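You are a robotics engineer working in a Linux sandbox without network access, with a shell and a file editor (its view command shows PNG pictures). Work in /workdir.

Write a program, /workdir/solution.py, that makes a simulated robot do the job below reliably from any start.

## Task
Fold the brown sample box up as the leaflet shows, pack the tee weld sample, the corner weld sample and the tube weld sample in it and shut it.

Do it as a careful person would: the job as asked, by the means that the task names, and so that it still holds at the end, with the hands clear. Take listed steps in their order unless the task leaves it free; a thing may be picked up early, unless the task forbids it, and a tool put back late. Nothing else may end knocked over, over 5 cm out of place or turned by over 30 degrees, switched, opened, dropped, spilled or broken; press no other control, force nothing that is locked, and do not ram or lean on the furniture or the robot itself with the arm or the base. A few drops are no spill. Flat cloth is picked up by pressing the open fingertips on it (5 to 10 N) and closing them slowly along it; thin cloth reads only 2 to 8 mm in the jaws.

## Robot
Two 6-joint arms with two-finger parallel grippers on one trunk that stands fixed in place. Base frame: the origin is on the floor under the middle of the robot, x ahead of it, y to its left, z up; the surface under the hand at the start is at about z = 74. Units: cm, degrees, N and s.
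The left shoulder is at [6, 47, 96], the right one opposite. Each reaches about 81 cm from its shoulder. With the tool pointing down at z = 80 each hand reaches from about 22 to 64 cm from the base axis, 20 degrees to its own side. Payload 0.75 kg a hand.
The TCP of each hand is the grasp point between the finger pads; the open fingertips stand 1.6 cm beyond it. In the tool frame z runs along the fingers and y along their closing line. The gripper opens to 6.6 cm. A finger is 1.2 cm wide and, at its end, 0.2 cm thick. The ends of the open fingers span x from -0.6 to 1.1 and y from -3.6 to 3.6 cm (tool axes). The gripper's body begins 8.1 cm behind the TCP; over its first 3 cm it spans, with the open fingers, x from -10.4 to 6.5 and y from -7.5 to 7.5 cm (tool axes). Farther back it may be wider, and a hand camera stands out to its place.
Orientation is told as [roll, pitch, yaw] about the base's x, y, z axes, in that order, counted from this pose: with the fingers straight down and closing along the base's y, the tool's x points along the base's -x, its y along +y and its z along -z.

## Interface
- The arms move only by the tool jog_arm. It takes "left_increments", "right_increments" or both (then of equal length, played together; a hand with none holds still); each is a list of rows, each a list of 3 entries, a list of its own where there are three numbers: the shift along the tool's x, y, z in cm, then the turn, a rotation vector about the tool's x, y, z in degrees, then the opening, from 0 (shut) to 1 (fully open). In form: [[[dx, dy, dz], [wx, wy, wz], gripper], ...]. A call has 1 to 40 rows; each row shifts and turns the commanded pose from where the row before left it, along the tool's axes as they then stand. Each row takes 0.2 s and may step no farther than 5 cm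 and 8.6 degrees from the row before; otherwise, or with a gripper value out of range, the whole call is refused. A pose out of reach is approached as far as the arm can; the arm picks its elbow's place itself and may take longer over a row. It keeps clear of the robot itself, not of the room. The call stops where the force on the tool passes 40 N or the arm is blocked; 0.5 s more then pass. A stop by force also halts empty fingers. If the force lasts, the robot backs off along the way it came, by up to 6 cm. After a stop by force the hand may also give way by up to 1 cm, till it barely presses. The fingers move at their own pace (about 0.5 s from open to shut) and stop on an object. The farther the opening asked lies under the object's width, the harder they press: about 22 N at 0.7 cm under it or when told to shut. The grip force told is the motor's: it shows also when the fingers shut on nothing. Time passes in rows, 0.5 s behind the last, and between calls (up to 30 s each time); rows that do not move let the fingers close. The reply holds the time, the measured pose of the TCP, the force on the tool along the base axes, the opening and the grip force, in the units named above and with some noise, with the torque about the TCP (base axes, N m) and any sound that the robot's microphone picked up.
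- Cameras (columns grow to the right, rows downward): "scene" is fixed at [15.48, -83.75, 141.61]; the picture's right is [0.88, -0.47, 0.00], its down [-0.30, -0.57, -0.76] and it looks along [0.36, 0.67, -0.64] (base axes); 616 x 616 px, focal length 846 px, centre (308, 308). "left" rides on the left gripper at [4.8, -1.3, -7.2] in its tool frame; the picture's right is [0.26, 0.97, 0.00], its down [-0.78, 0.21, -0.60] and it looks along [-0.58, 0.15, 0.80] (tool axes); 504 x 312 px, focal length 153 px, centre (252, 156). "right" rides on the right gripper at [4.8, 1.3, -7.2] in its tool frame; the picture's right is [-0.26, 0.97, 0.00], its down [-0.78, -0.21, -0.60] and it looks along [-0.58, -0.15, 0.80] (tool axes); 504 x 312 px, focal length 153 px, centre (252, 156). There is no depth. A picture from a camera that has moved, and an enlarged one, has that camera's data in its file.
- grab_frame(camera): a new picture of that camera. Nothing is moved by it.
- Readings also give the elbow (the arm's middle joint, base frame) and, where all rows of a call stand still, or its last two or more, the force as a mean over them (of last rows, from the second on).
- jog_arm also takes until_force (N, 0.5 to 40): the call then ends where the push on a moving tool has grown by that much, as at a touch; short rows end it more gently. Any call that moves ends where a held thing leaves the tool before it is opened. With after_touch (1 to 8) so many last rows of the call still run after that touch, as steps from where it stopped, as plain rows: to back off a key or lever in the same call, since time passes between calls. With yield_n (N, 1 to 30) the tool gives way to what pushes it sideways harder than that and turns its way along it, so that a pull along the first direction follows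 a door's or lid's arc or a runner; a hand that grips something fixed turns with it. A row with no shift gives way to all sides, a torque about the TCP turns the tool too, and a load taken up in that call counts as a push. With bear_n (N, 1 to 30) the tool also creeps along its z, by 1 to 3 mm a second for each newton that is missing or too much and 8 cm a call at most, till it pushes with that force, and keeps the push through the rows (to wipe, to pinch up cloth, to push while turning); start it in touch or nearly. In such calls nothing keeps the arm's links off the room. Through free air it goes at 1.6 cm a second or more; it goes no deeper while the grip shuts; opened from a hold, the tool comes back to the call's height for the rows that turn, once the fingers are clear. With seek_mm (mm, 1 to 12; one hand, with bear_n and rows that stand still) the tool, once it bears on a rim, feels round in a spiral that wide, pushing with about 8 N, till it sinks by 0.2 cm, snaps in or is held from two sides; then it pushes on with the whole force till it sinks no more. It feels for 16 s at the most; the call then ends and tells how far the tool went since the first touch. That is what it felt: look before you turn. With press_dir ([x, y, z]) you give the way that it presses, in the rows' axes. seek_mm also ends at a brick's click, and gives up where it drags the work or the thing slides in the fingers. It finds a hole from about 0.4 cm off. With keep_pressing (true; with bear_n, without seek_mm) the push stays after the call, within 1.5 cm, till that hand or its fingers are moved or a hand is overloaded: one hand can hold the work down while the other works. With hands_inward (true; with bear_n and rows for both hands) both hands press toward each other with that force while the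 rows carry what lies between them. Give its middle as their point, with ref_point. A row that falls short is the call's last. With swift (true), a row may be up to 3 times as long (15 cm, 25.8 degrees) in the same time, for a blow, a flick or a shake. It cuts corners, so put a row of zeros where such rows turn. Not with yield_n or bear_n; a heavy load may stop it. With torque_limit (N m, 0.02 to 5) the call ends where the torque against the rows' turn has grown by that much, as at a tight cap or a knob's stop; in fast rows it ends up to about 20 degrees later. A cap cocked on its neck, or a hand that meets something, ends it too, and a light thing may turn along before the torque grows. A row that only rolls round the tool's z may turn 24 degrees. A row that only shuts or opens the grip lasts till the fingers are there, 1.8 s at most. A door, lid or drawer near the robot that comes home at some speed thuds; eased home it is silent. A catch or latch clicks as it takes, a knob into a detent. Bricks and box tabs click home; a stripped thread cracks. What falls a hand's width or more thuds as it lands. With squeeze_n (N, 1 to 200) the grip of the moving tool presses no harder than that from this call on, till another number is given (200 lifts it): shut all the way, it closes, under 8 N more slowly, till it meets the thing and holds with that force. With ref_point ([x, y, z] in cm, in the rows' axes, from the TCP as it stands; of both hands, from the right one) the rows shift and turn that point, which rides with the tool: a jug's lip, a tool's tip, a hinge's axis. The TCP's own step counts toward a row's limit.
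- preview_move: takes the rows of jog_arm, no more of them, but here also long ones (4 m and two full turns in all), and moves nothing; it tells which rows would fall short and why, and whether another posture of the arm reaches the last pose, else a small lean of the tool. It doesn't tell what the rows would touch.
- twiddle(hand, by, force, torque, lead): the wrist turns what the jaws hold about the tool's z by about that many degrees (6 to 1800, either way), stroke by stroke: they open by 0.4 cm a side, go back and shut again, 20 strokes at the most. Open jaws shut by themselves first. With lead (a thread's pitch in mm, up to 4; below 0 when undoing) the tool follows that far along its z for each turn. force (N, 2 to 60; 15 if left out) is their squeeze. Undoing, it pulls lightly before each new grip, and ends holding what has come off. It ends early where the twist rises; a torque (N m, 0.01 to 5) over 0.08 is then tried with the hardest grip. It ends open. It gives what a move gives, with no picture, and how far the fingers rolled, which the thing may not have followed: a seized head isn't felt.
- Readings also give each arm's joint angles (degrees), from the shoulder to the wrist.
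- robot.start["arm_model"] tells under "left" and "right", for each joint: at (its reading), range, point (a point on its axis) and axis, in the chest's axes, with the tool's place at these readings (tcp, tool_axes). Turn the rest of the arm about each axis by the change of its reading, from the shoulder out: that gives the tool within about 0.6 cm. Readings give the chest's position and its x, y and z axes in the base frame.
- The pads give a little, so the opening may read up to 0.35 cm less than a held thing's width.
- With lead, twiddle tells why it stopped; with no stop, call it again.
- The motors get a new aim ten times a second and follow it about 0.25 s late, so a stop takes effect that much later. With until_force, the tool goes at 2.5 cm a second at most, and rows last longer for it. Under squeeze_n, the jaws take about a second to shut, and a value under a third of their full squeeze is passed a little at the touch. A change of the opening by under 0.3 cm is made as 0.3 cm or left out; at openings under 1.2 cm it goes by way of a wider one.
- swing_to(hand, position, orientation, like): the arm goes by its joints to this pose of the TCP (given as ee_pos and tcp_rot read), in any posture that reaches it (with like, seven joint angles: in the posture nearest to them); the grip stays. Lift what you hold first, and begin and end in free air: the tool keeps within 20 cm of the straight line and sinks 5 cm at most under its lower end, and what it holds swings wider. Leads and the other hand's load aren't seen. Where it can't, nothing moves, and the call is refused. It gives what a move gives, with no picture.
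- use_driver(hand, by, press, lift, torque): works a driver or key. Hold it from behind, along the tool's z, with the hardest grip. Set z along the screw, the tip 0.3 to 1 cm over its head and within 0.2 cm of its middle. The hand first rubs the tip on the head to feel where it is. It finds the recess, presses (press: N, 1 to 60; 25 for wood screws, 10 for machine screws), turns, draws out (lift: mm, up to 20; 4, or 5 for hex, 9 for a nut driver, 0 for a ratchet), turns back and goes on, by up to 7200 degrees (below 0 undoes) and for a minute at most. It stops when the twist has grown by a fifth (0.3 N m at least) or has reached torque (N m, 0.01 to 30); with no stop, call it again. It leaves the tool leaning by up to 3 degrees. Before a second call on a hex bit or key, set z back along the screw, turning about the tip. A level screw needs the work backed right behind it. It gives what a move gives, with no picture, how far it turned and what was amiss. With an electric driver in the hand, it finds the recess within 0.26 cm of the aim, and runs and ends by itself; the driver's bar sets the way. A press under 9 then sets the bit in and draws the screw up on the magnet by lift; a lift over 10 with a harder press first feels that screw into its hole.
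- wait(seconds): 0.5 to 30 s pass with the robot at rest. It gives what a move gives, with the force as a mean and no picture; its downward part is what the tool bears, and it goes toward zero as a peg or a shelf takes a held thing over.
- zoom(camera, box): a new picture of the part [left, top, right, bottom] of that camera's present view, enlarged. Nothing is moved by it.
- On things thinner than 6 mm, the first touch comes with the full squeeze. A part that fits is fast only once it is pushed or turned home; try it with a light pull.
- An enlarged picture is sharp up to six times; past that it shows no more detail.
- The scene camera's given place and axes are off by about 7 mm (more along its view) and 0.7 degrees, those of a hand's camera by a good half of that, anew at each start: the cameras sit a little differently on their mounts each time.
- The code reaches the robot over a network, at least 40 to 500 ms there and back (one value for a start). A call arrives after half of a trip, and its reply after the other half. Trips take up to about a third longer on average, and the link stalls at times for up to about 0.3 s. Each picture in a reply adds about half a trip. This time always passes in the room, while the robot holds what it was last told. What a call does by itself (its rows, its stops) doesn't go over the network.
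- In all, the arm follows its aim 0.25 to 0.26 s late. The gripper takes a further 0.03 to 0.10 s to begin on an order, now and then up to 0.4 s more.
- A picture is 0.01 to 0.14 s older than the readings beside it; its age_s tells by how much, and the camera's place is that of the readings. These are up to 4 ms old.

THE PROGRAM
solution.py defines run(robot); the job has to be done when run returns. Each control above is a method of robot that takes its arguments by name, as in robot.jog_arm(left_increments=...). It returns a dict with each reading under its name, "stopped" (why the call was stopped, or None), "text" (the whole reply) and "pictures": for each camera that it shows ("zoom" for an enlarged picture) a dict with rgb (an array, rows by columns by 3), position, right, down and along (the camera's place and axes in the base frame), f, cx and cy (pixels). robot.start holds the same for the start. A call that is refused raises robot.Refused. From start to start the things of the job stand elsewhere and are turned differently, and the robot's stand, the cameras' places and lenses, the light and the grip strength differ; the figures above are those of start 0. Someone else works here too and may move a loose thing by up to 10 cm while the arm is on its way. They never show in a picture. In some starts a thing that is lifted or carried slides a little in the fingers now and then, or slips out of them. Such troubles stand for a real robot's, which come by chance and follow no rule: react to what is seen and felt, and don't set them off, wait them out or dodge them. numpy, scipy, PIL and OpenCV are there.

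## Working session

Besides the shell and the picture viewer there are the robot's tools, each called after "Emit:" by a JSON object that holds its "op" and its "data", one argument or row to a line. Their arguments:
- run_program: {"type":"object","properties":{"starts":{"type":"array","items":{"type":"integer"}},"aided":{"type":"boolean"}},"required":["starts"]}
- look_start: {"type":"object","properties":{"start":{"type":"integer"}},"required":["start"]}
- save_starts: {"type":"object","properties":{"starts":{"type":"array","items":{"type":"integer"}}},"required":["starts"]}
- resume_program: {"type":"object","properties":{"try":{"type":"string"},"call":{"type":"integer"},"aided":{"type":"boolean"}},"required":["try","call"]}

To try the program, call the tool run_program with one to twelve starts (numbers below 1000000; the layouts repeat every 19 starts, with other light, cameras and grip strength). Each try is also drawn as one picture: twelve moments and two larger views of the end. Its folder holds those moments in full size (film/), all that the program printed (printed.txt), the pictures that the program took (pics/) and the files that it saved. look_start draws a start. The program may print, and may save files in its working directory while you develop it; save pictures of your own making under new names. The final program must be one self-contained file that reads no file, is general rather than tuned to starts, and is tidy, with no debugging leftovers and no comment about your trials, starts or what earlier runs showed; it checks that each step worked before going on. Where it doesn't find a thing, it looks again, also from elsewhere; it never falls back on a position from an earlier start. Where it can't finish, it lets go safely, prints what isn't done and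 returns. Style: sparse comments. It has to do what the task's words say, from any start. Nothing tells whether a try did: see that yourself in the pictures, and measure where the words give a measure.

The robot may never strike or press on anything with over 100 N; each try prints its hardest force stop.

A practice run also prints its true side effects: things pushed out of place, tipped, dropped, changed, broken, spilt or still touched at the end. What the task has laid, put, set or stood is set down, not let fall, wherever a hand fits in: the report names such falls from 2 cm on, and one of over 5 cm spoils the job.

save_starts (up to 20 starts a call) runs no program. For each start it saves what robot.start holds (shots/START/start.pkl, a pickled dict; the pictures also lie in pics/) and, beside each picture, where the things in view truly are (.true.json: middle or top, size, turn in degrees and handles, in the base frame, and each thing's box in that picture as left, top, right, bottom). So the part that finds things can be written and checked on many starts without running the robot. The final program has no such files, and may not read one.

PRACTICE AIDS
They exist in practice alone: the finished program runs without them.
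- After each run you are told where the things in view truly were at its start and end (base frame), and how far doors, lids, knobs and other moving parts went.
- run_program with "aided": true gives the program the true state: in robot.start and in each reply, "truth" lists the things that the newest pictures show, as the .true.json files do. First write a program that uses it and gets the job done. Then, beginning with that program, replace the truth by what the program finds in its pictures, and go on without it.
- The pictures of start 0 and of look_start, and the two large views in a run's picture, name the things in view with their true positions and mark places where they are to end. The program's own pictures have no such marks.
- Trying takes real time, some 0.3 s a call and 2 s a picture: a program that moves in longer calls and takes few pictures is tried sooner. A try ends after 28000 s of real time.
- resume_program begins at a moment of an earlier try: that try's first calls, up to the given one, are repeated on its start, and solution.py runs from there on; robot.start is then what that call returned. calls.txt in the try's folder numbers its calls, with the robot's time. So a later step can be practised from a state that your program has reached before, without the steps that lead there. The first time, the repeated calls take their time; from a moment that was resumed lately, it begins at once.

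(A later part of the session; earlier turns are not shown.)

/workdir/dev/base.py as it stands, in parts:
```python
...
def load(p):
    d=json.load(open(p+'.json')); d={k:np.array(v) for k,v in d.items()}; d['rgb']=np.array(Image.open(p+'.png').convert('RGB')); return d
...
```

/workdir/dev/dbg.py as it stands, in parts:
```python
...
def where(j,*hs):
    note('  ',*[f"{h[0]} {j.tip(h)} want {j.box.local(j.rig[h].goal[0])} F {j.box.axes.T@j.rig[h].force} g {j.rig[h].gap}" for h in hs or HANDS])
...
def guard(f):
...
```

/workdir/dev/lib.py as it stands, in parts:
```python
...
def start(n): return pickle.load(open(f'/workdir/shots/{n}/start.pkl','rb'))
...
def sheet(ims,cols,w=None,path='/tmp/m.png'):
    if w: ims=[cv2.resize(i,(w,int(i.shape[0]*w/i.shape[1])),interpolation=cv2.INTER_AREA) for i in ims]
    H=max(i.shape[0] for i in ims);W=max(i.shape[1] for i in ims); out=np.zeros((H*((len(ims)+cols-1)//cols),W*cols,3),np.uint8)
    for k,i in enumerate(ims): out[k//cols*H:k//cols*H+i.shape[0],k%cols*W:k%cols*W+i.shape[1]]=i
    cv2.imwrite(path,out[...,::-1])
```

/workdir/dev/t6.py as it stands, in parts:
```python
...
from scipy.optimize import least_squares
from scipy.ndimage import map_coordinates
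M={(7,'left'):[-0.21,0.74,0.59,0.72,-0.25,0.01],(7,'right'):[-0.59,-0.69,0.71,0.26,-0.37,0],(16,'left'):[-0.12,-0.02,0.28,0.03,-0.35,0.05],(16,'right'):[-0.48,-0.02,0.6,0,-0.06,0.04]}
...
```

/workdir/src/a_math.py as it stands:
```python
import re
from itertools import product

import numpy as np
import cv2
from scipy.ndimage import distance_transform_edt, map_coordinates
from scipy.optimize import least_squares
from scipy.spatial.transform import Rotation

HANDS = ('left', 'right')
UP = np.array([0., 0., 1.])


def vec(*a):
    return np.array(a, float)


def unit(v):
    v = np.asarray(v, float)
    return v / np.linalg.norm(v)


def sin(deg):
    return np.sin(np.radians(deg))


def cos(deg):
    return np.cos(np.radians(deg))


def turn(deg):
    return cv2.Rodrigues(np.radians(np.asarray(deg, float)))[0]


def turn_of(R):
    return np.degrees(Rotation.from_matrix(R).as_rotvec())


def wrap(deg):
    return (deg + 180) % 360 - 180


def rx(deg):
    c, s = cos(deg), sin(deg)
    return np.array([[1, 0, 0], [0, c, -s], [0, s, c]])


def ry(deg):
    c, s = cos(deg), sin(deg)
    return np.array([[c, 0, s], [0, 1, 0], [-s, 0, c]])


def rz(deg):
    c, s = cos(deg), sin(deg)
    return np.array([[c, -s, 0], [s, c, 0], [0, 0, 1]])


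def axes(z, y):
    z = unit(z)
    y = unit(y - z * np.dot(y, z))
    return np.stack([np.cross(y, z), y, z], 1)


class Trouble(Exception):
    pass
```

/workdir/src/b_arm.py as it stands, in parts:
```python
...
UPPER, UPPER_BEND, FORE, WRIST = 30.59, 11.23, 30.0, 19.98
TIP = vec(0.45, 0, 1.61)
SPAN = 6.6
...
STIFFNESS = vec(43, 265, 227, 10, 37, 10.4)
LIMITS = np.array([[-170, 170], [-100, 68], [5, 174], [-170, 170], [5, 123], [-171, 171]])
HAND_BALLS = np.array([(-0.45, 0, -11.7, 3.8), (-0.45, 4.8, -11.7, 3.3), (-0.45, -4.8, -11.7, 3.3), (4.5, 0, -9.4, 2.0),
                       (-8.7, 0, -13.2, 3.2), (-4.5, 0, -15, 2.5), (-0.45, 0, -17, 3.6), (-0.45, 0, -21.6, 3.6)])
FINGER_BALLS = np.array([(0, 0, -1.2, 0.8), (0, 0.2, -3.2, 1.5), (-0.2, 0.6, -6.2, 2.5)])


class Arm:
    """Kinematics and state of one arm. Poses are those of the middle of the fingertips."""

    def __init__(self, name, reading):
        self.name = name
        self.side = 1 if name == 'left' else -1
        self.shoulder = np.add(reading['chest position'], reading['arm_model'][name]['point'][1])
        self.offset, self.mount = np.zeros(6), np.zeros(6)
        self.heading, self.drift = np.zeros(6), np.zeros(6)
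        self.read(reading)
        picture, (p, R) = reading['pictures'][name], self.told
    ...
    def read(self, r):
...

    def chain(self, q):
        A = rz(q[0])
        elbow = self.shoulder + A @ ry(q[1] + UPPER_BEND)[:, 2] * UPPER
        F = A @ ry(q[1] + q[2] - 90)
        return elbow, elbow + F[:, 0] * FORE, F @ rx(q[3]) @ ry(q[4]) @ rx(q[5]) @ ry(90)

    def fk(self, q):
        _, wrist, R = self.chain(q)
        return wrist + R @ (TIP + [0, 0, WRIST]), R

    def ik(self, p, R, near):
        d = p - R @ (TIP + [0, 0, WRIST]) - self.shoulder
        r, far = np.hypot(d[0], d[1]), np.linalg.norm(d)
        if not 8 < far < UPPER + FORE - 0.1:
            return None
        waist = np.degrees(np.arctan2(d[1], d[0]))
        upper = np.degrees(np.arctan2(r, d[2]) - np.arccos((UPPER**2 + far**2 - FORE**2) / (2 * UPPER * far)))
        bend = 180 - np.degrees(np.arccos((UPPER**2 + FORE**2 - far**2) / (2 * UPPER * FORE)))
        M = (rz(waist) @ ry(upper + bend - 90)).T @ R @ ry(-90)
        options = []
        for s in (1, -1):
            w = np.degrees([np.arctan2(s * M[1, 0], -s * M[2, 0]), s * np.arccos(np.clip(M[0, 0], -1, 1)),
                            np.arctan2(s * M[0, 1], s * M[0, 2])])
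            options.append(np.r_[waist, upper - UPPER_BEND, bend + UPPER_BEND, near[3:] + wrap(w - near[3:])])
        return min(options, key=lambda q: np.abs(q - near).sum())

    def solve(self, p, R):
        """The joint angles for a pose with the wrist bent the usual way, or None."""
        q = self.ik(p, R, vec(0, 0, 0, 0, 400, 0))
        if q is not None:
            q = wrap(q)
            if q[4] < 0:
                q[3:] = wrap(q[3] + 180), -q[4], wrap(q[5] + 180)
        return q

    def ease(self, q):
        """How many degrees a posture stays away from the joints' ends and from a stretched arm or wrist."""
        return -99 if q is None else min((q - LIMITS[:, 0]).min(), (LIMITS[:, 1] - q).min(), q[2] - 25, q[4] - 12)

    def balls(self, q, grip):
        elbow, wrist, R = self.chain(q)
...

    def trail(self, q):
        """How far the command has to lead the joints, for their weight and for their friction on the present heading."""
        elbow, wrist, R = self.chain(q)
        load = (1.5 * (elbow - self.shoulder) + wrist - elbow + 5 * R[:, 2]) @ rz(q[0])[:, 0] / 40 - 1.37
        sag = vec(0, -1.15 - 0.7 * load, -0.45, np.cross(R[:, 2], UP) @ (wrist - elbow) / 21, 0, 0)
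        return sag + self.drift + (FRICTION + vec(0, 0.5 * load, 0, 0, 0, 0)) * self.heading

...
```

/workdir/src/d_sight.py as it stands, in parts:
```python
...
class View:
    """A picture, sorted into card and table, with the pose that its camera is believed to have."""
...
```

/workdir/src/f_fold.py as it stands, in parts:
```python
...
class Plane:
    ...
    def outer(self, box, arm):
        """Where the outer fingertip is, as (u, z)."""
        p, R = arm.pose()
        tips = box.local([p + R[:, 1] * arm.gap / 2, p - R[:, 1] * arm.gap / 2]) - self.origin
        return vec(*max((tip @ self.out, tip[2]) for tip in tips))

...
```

View /tmp/m.png

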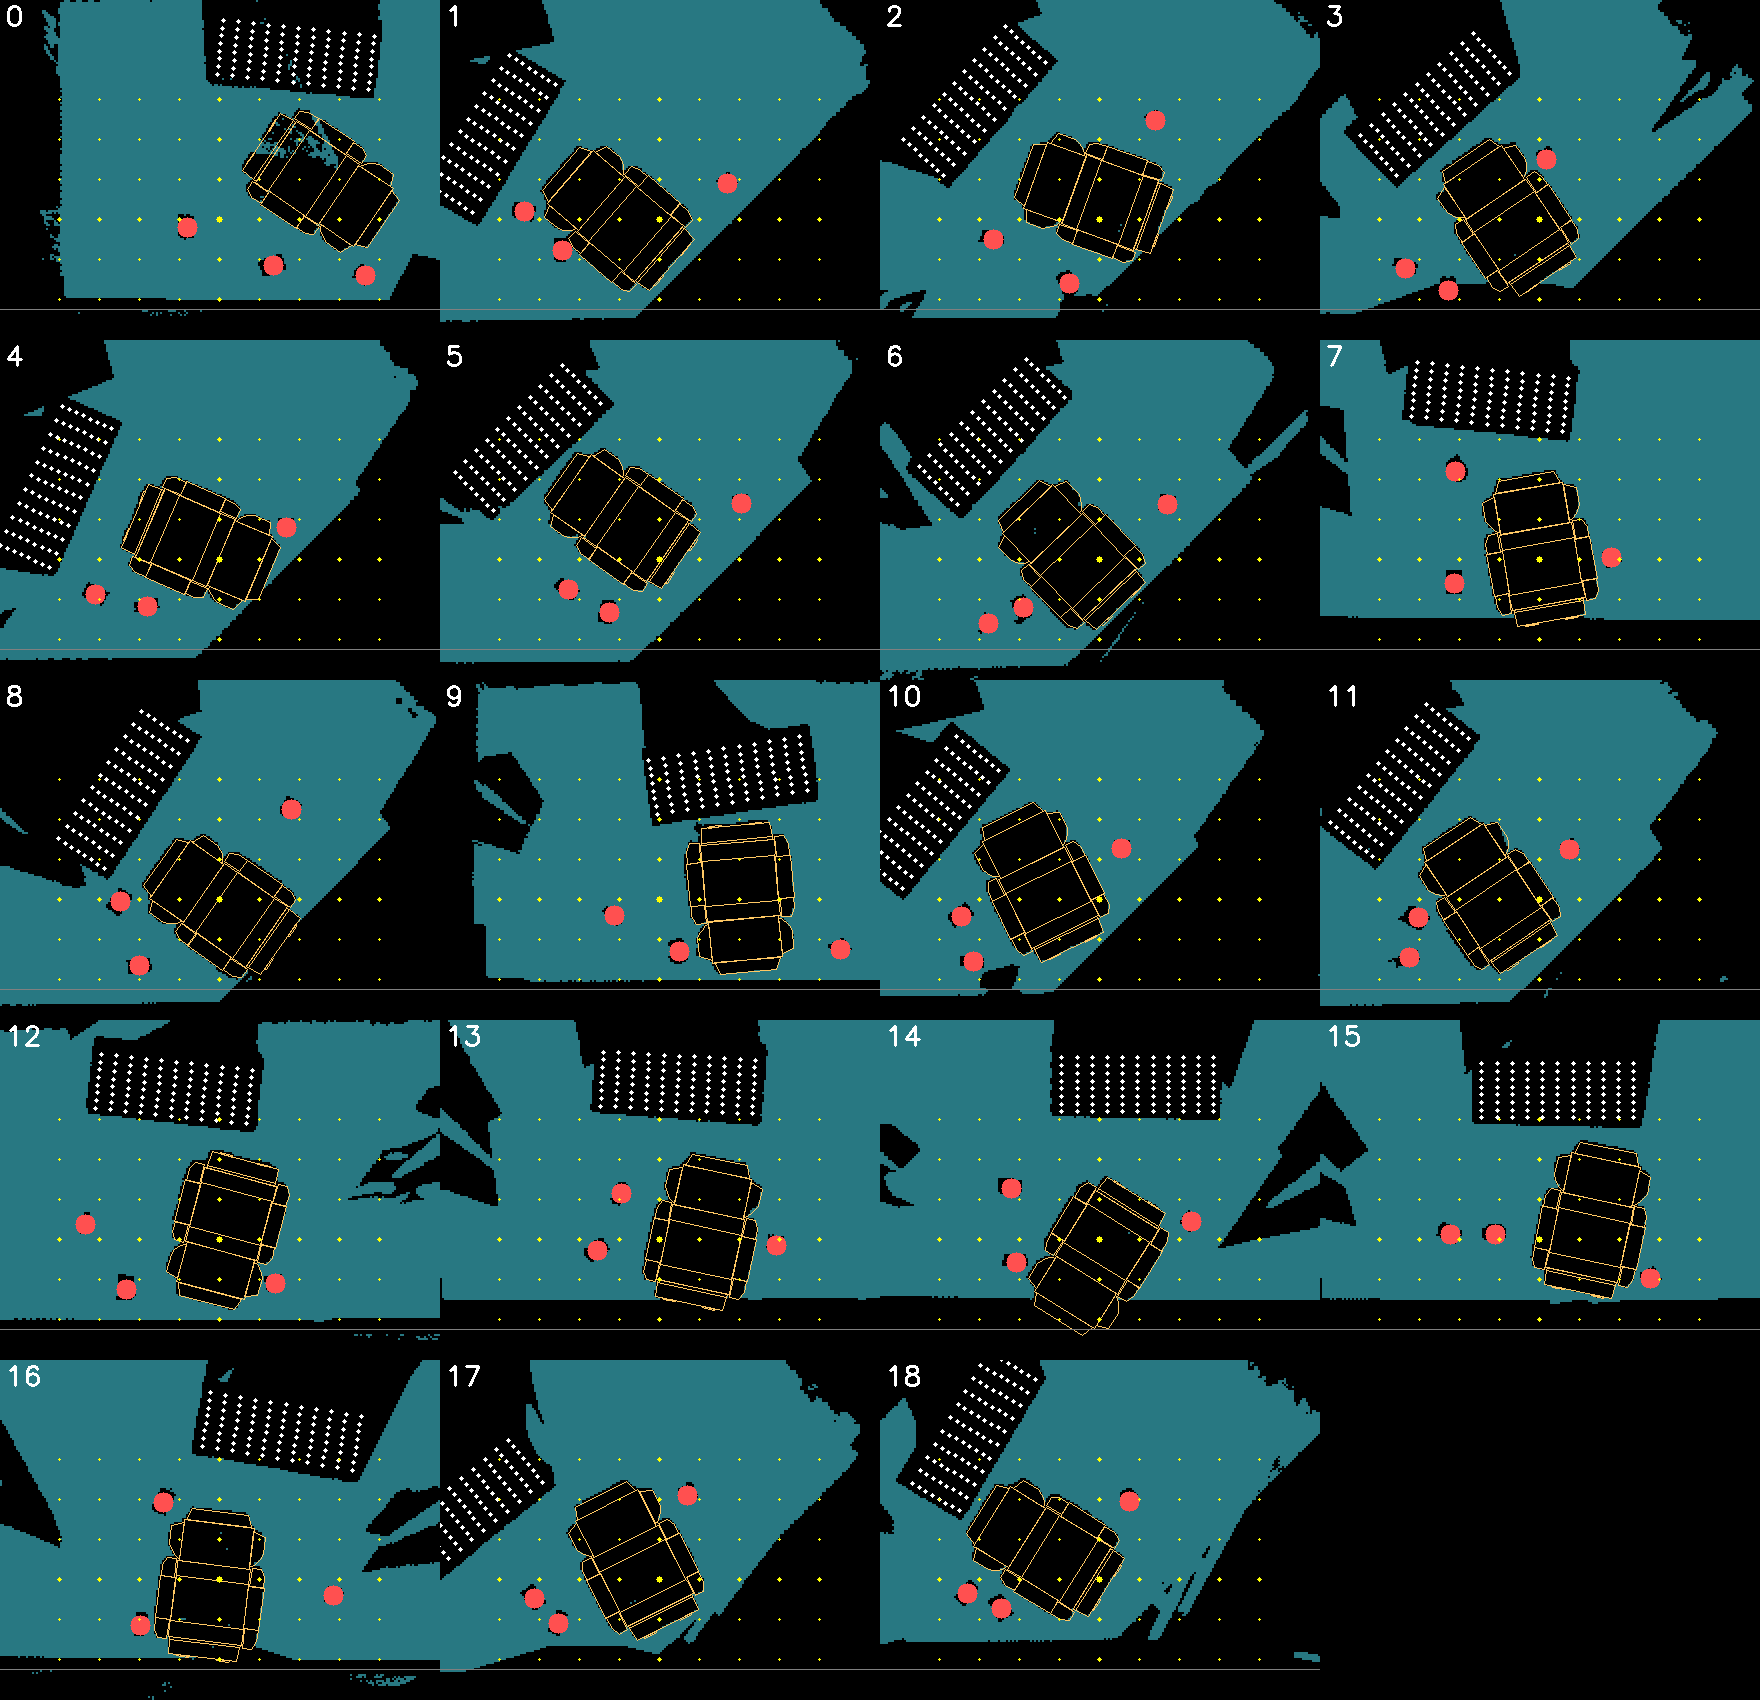

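```bash
cd /workdir; ls runs/071_start8/pics | grep png | tr '\n' ' '; python3 - <<'E'
exec(open('/workdir/dev/lib.py').read())
ims=[]
for n in range(19):
    S=start(n)
    for cam in ('scene','left','right'):
        t=json.load(open(f'/workdir/shots/{n}/pics/000_{cam}.true.json'))['things']
        v=View(S['pictures'][cam])
        for x in t:
            if 'weld' in x['name'] and cam=='scene' and n%2==0:
                l,tp,r,b=x['box']; c=np.array([(l+r)//2,(tp+b)//2]).clip(28,587)
                a=v.rgb[c[1]-28:c[1]+28,c[0]-28:c[0]+28].astype(np.uint8); m=v.table[c[1]-28:c[1]+28,c[0]-28:c[0]+28]
                ims.append(cv2.resize(np.hstack([a,np.dstack([m*np.uint8(255)]*3)]),None,fx=2.5,fy=2.5))
sheet(ims,6)
E
```

```text
378_zoom.png 380_right.png 383_zoom.png 385_zoom.png 387_zoom.png 389_right.png 390_zoom.png 392_left.png 395_zoom.png 397_zoom.png 400_zoom.png 402_left.png 403_zoom.png 406_left.png 407_right.png 408_zoom.png 410_right.png 414_left.png 415_right.png 416_zoom.png 418_left.png 423_left.png 427_zoom.png 429_left.png 433_left.png 437_zoom.png 439_right.png 444_right.png 448_zoom.png 449_left.png 450_right.png 453_zoom.png 455_zoom.png 457_zoom.png 459_zoom.png 461_zoom.png 463_zoom.png 465_zoom.png 467_zoom.png 469_zoom.png 471_zoom.png 474_zoom.png 476_zoom.png 478_zoom.png 480_zoom.png 482_zoom.png Traceback (most recent call last):
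  File "<stdin>", line 10, in <module>
KeyError: 'box'
```

View /tmp/m.png

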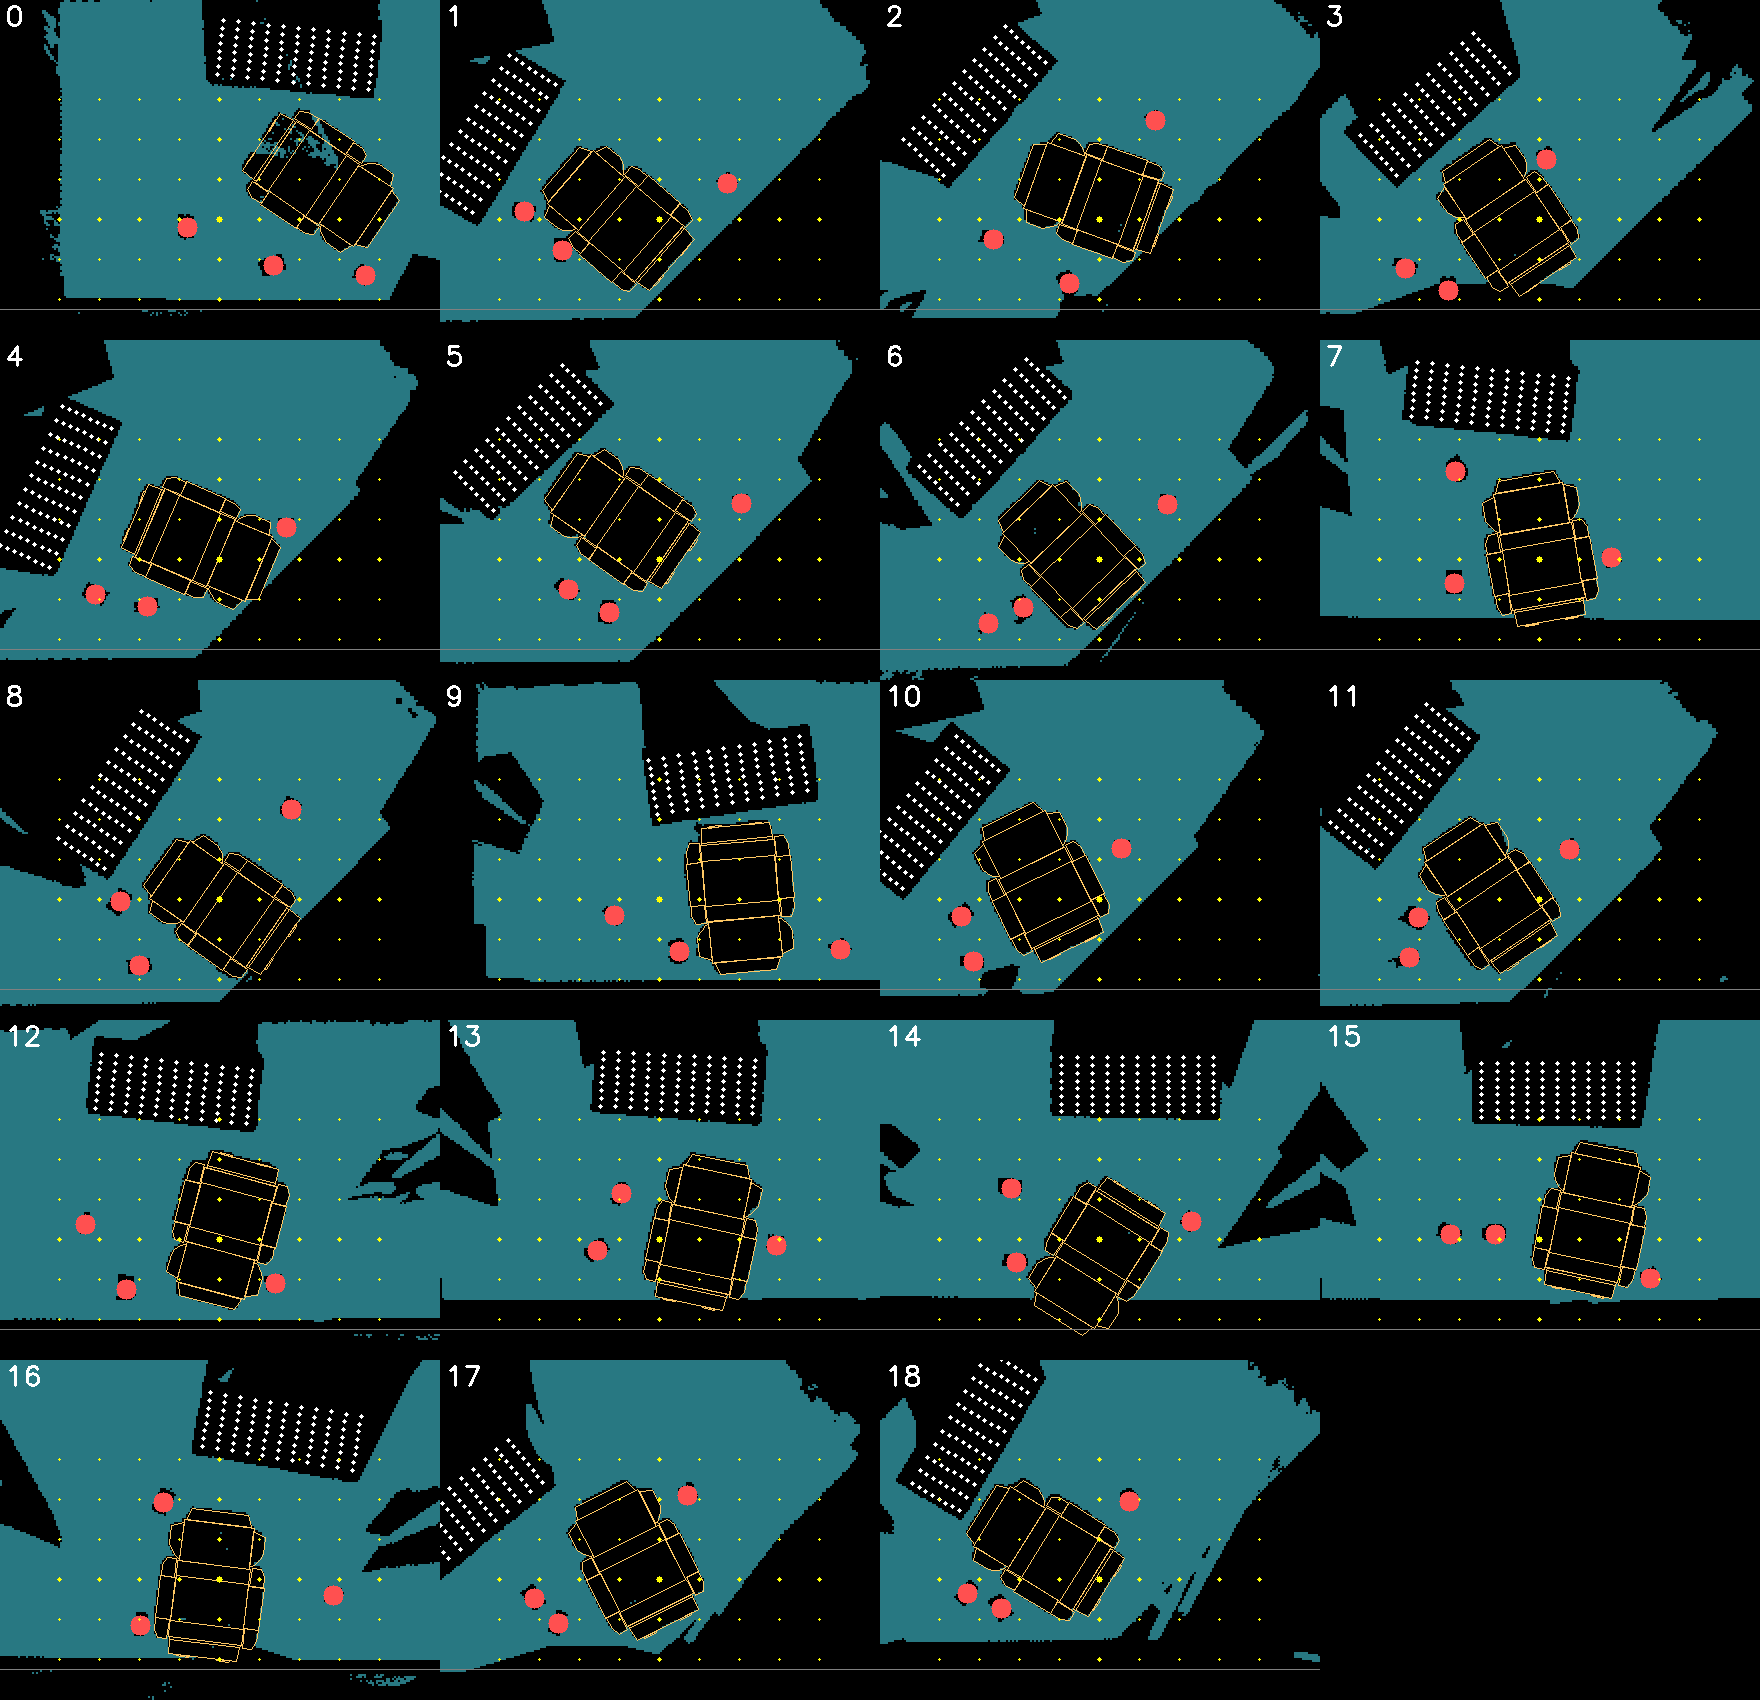

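```bash
cd /workdir; python3 - <<'E'
exec(open('/workdir/dev/lib.py').read())
ims=[];ms=[]
for f in ('418_left','429_left','439_right','433_left'):
    p=f'runs/071_start8/pics/{f}'; rgb=cv2.imread(p+'.png')[...,::-1]
    v=View(dict(f=1,cx=0,cy=0,position=[0,0,0],right=[1,0,0],down=[0,1,0],along=[0,0,1],rgb=rgb))
    m=np.zeros_like(rgb); m[v.table]=(0,120,130); m[v.card]=(200,140,60)
    ims.append(cv2.resize(rgb[20:220,150:350],None,fx=2,fy=2,interpolation=cv2.INTER_CUBIC)); ms.append(cv2.resize(m[20:220,150:350],None,fx=2,fy=2,interpolation=0))
sheet(ims+ms,4)
E
```

```text
(no output)
```

View /tmp/m.png

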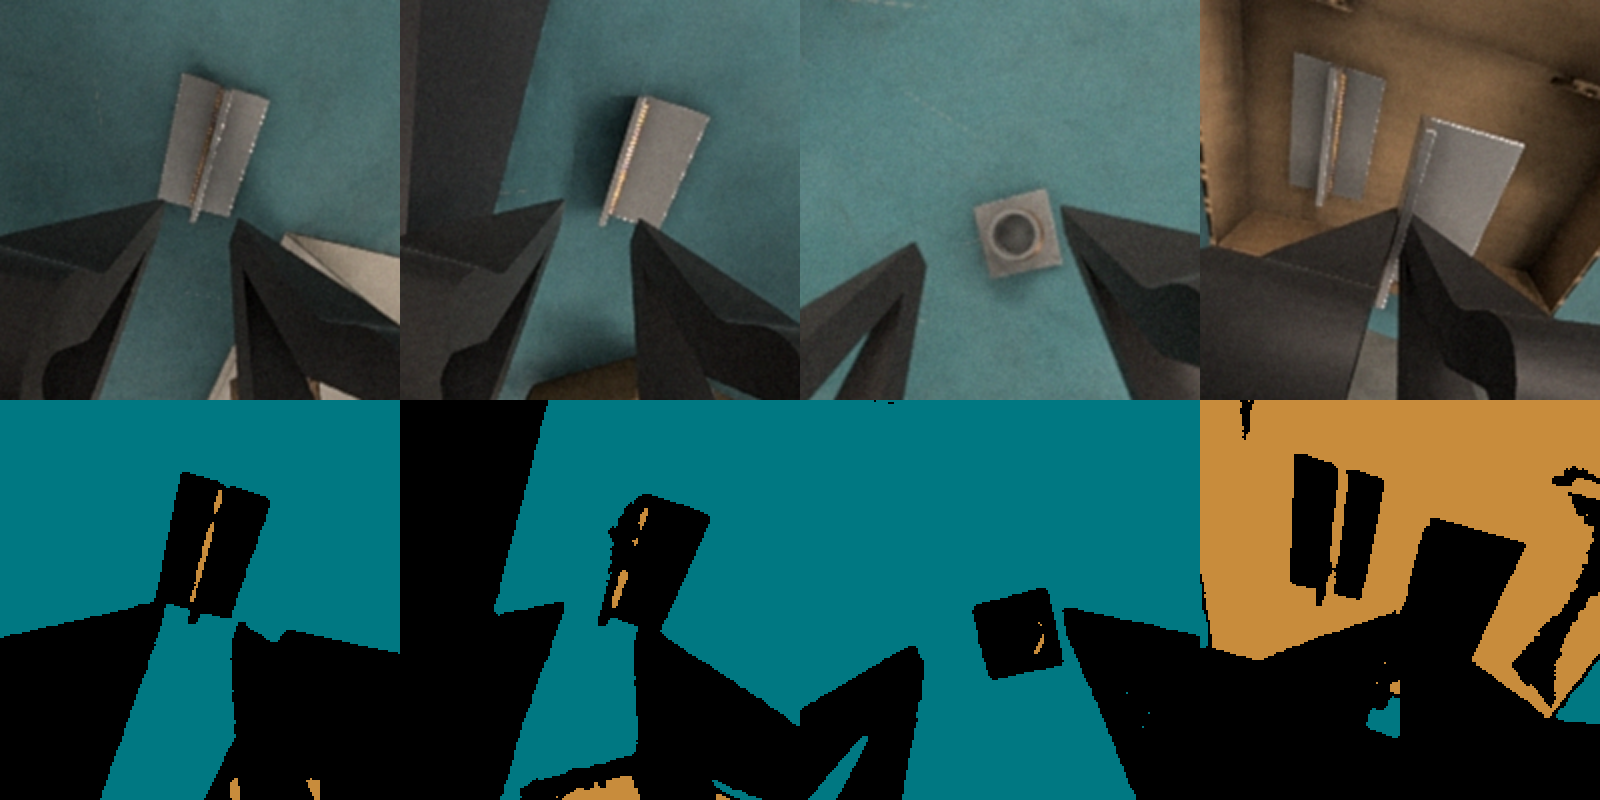

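```bash
cd /workdir; cp -r src src_v1; python3 - <<'E'
import re
s=open('src/a_math.py').read()
a=s.index('def rx(deg)'); b=s.index('def axes(')
s=s[:a]+'''def about(axis, deg):
    i, j, c, s = (axis + 1) % 3, (axis + 2) % 3, cos(deg), sin(deg)
    R = np.zeros(np.shape(deg) + (3, 3))
    R[..., axis, axis], R[..., i, i], R[..., j, j], R[..., j, i], R[..., i, j] = 1, c, c, s, -s
    return R


rx, ry, rz = (partial(about, axis) for axis in range(3))


def bearing(deg):
    return vec(cos(deg), sin(deg), 0)


def length(v):
    return np.linalg.norm(v, axis=-1)


'''+s[b:]
s=s.replace("from itertools import product","from functools import partial\nfrom itertools import permutations, product")
s=s.replace("from scipy.ndimage import distance_transform_edt, map_coordinates","from scipy.ndimage import map_coordinates")
open('src/a_math.py','w').write(s)

s=open('src/b_arm.py').read()
a=s.index('    def chain(self, q)'); b=s.index('    def trail(self, q)')
s=s[:a]+'''    def chain(self, q):
        q = np.moveaxis(q, -1, 0)
        A = rz(q[0])
        elbow = self.shoulder + (A @ ry(q[1] + UPPER_BEND))[..., 2] * UPPER
        F = A @ ry(q[1] + q[2] - 90)
        return elbow, elbow + F[..., 0] * FORE, F @ rx(q[3]) @ ry(q[4]) @ rx(q[5]) @ ry(90)

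    def fk(self, q):
        _, wrist, R = self.chain(q)
        return wrist + R @ (TIP + [0, 0, WRIST]), R

    def pose(self):
        return self.fk(self.q + self.offset)

    def solve(self, p, R):
        """The joint angles for poses, with the wrist bent the usual way; NaN where out of reach."""
        d = p - R @ (TIP + [0, 0, WRIST]) - self.shoulder
        far = np.where((length(d) > 8) & (length(d) < UPPER + FORE - 0.1), length(d), np.nan)
        waist = np.degrees(np.arctan2(d[..., 1], d[..., 0]))
        upper = np.degrees(np.arctan2(length(d[..., :2]), d[..., 2]) - np.arccos((UPPER**2 + far**2 - FORE**2) / (2 * UPPER * far)))
        bend = 180 - np.degrees(np.arccos((UPPER**2 + FORE**2 - far**2) / (2 * UPPER * FORE)))
        M = (rz(waist) @ ry(upper + bend - 90)).swapaxes(-1, -2) @ R @ ry(-90)
        wrist = np.arctan2(M[..., 1, 0], -M[..., 2, 0]), np.arccos(M[..., 0, 0].clip(-1, 1)), np.arctan2(M[..., 0, 1], M[..., 0, 2])
        return np.stack([waist, upper - UPPER_BEND, bend + UPPER_BEND, *np.degrees(wrist)], -1)

    def ik(self, p, R, near):
        """The joint angles for a pose that lie nearest to the given ones, or None."""
        q = self.solve(p, R)
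        options = [near + wrap(o - near) for o in (q, q * [1, 1, 1, 1, -1, 1] + [0, 0, 0, 180, 0, 180])]
        return None if np.isnan(q).any() else min(options, key=lambda o: np.abs(o - near).sum())

    def ease(self, q):
        """How many degrees postures stay away from the joints' ends and from a stretched arm or wrist."""
        return np.nan_to_num(np.minimum(q - LIMITS[:, 0], LIMITS[:, 1] - q).min(-1), nan=-99)

    def balls(self, q, grip):
        elbow, wrist, R = (a[..., None, :] if i < 2 else a for i, a in enumerate(self.chain(q)))
        hand = HAND_BALLS[:, :3] + np.multiply.outer(grip, JAW_SHIFTS) + TIP + [0, 0, WRIST]
        centres = np.concatenate([wrist + hand @ R.swapaxes(-1, -2), wrist + (elbow - wrist) * vec(0.25, 0.5, 0.75, 1)[:, None]], -2)
        return np.concatenate([centres, np.ones_like(centres[..., :1]) * np.r_[HAND_BALLS[:, 3], [4.5] * 4][:, None]], -1)

    def bodies(self, q, grip, push=np.zeros(3)):
        """The arm's balls where it truly is, and where its command puts it for the robot's own guard."""
        bend = self.give(q, push) * (length(push) > 4)[..., None] if push.any() else 0
        return np.stack([self.balls(q, grip), self.balls(q - self.offset + bend + [0, -1, -0.5, 0, 0, 0], grip)], -3)

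    def give(self, q, push):
        """How far the joints yield when the fingertips push with this force."""
        tips = self.fk(q[..., None, :] + 0.01 * np.eye(7, 6))[0]
        levers = (tips[..., :6, :] - tips[..., 6:, :]) / np.radians(0.01) / 100
        return np.degrees((levers * push[..., None, :]).sum(-1) / STIFFNESS)

'''+s[b:]
s=s.replace("LIMITS = np.array([[-170, 170], [-100, 68], [5, 174], [-170, 170], [5, 123], [-171, 171]])","LIMITS = np.array([[-170, 170], [-100, 68], [25, 174], [-170, 170], [12, 123], [-171, 171]])")
a=s.index('HAND_BALLS ='); b=s.index('\n\nclass Arm')
s=s[:a]+'''FINGER_BALLS = np.array([(0, 0, -1.2, 0.8), (0, 0.2, -3.2, 1.5), (-0.2, 0.6, -6.2, 2.5)])
HAND_BALLS = np.r_[FINGER_BALLS, FINGER_BALLS * [1, -1, 1, 1],
                   [(-0.45, 0, -11.7, 3.8), (-0.45, 4.8, -11.7, 3.3), (-0.45, -4.8, -11.7, 3.3), (4.5, 0, -9.4, 2.0),
                    (-8.7, 0, -13.2, 3.2), (-4.5, 0, -15, 2.5), (-0.45, 0, -17, 3.6), (-0.45, 0, -21.6, 3.6)]]
JAW_SHIFTS = np.outer(np.repeat([1, -1, 0], [3, 3, 8]), (0, SPAN / 2, 0))
'''+s[b:]
open('src/b_arm.py','w').write(s)
E
grep -n "settle\|spring(" src/*.py; cat runs/059_start8/log.txt | cut -c1-170 | head -40; ls runs/059_start8/*.pkl runs/050_start8/*.pkl;  grep -h -B1 -A12 "share" runs/050_start8/log.txt | cut -c1-150 | grep -v "^   [lr] " | tail -60
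```

```text
src/b_arm.py:221:    def settle(self, hands, within=0.12):
share right 19 margin 2.19 hold [2.   4.   0.62] [-0.32  0.56  0.77] [ 0.34  0.82 -0.45]
relook ['right'] [ 0.1  -0.06  0.33] 88 19 {}
SNAP 198 t=324.4 6 ls=85 rs=83 lfe=95 rfe=96 lbe=81 rbe=92 fw=88 wt=64 iw=12 bw=1 box=[41.8, 0.6]-36 err [-0.2 -0.6 -0.2]
   r [ 2.21 -4.91  4.32] want [ 2.01 -5.07  3.92] F [-1.85 -8.3   6.7 ] g 4.75
SNAP 200 t=326.8 10 ls=92 rs=92 lfe=92 rfe=92 lbe=81 rbe=92 fw=89 wt=99 iw=40 bw=1 box=[41.8, 0.6]-36 err [-0.2 -0.6 -0.2]
   r [ 2.2  -4.53  1.82] want [ 2.   -4.8   1.59] F [ -2.75 -13.67   7.3 ] g 3.89
SNAP 202 t=328.0 11 ls=92 rs=92 lfe=91 rfe=91 lbe=81 rbe=92 fw=88 wt=98 iw=43 bw=1 box=[41.8, 0.6]-36 err [-0.2 -0.6 -0.2]
   r [ 2.2  -4.32  0.84] want [ 2.01 -4.6   0.91] F [ -2.69 -11.89   4.6 ] g 3.62
SNAP 204 t=330.2 closed ls=89 rs=92 lfe=90 rfe=90 lbe=81 rbe=92 fw=90 wt=70 iw=110 bw=1 box=[41.8, 0.6]-36 TILT 1 err [-0.2 -0.6 -0.2]
   l [1.92 3.92 0.36] want [2.16 2.74 0.62] F [-2.9   0.23 24.8 ] g 0.0 r [ 2.18 -5.25  0.91] want [ 2.02 -5.26  1.01] F [-0.96  2.15 -6.9 ] g 0.84
SNAP 206 t=333.5 20 ls=89 rs=92 lfe=90 rfe=90 lbe=81 rbe=92 fw=90 wt=76 iw=105 bw=1 box=[41.8, 0.6]-36 err [-0.2 -0.6 -0.2]
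   r [ 2.26 -5.24  0.56] want [ 2.   -5.25  1.01] F [-5.06  3.86 22.4 ] g 0.89
  SOUND heard: click, click
SNAP 208 t=335.9 28 ls=89 rs=92 lfe=90 rfe=90 lbe=81 rbe=92 fw=90 wt=80 iw=100 bw=1 box=[41.8, 0.6]-36 err [-0.2 -0.6 -0.2]
   r [ 2.27 -5.26  0.45] want [ 1.99 -5.26  1.01] F [-8.53 -1.04 31.9 ] g 0.92
relook ('left', 'right') [-0.24  0.06 -0.22] 73 1 {'front': 90}
SNAP 212 t=340.3 rest ls=89 rs=92 lfe=90 rfe=90 lbe=81 rbe=92 fw=89 wt=80 iw=99 bw=1 box=[41.8, 0.6]-36 err [-0.4 -0.5 -0.5]
CHECKPOINT clicked call 212 t 340.3
SNAP 215 t=344.3 10 ls=89 rs=92 lfe=90 rfe=90 lbe=81 rbe=92 fw=89 wt=80 iw=99 bw=1 box=[41.8, 0.6]-36 err [-0.4 -0.5 -0.5]
   r [ 2.44 -5.62  4.12] want [ 2.27 -5.46  4.41] F [-2.43 -7.14 14.1 ] g 0.0
SNAP 217 t=346.6 20 ls=89 rs=92 lfe=90 rfe=90 lbe=81 rbe=92 fw=89 wt=80 iw=99 bw=1 box=[41.8, 0.6]-36 err [-0.4 -0.5 -0.5]
   r [ 2.45 -5.63  4.05] want [ 2.25 -5.46  4.41] F [-5.47  3.54 25.8 ] g 0.0
SNAP 219 t=348.8 30 ls=89 rs=92 lfe=90 rfe=90 lbe=81 rbe=92 fw=89 wt=80 iw=99 bw=1 box=[41.8, 0.6]-36 err [-0.4 -0.5 -0.5]
   r [ 2.46 -5.68  3.96] want [ 2.23 -5.48  4.41] F [-7.23  6.59 37.8 ] g 0.0
SNAP 221 t=352.2 seated ls=89 rs=92 lfe=90 rfe=90 lbe=81 rbe=92 fw=89 wt=80 iw=99 bw=1 box=[41.8, 0.6]-36 err [-0.4 -0.5 -0.5]
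CHECKPOINT rolled call 221 t 352.2
runs/050_start8/ck_ears.pkl
runs/050_start8/ck_raised.pkl
runs/050_start8/ck_slid.pkl
runs/059_start8/ck_clicked.pkl
runs/059_start8/ck_rolled.pkl
share right 0 margin 3 hold [-6.  12.   0.4] [-0.18 -0.1   0.98] [-0.85 -0.49 -0.21]
(1, 15)
relook ['right'] [ 0.09 -0.05 -0.06] 170 4 {}
SNAP 150 t=254.8 arc rs=92 rfe=104 lbe=93 rbe=92 wt=1 box=[35.5, -4.5]-38 err [-0.3 -0.5 -0.5]
SNAP 152 t=258.1 flat ls=86 rs=89 rfe=172 lbe=93 rbe=92 wt=1 box=[35.3, -4.4]-39 err [-0.1 -0.6  0.5]
relook ('left', 'right') [-0.15  0.09 -0.52] 152 24 {('front ear', 1): 88, ('side', 1): 95}
SNAP 156 t=261.9 rest ls=86 rs=85 rfe=93 lbe=93 rbe=92 wt=1 box=[35.2, -4.4]-39 err [-0.2 -0.5  0. ]
CHECKPOINT ears call 156 t 261.9
SNAP 161 t=271.3 down ls=87 rs=89 lfe=94 rfe=80 lbe=84 rbe=92 wt=1 box=[35.3, -4.5]-39 err [-0.3 -0.4  0. ]
SNAP 163 t=275.6 slid ls=87 rs=90 lfe=93 rfe=74 lbe=82 rbe=92 wt=1 box=[41.4, -0.3]-36 err [-6.4 -4.6 -3. ]
--
CHECKPOINT slid call 170 t 281.3
share right 15 margin 2.24 hold [2.   4.   0.62] [-0.32  0.56  0.77] [ 0.34  0.82 -0.45]
relook ('left', 'right') [-0.08 -0.06  0.29] 103 9 {}
table -0.03 0.5 edge [ 8.34 -0.04]
off [8.32 0.29] ls=87 rs=90 lfe=93 rfe=74 lbe=81 rbe=92 fw=2 box=[41.4, 0.0]-36
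lifted [5.52 6.02] 6.06 ls=87 rs=84 lfe=93 rfe=78 lbe=81 rbe=92 fw=38 wt=12 iw=10 box=[41.8, 0.5]-36
SNAP 185 t=304.3 low ls=87 rs=84 lfe=93 rfe=78 lbe=81 rbe=92 fw=13 wt=-1 box=[41.7, 0.5]-36 err [-0.2 -0.3 -0. ]
SNAP 187 t=307.8 lift ls=87 rs=84 lfe=93 rfe=78 lbe=81 rbe=92 fw=38 wt=8 iw=6 box=[41.8, 0.5]-36 err [-0.3 -0.3 -0. ]
SNAP 189 t=311.4 peak ls=86 rs=83 lfe=119 rfe=108 lbe=81 rbe=92 fw=92 wt=16 iw=10 box=[41.8, 0.6]-36 err [-0.3 -0.3 -0. ]
relook ('left', 'right') [ 0.04 -0.28 -0.55] 108 11 {'front': 44, 'top': 4, 'inner': 5}
SNAP 193 t=314.2 rest ls=86 rs=83 lfe=94 rfe=93 lbe=81 rbe=92 fw=46 wt=3 iw=2 box=[41.8, 0.6]-36 err [-0.3 -0.6 -0.6]
```

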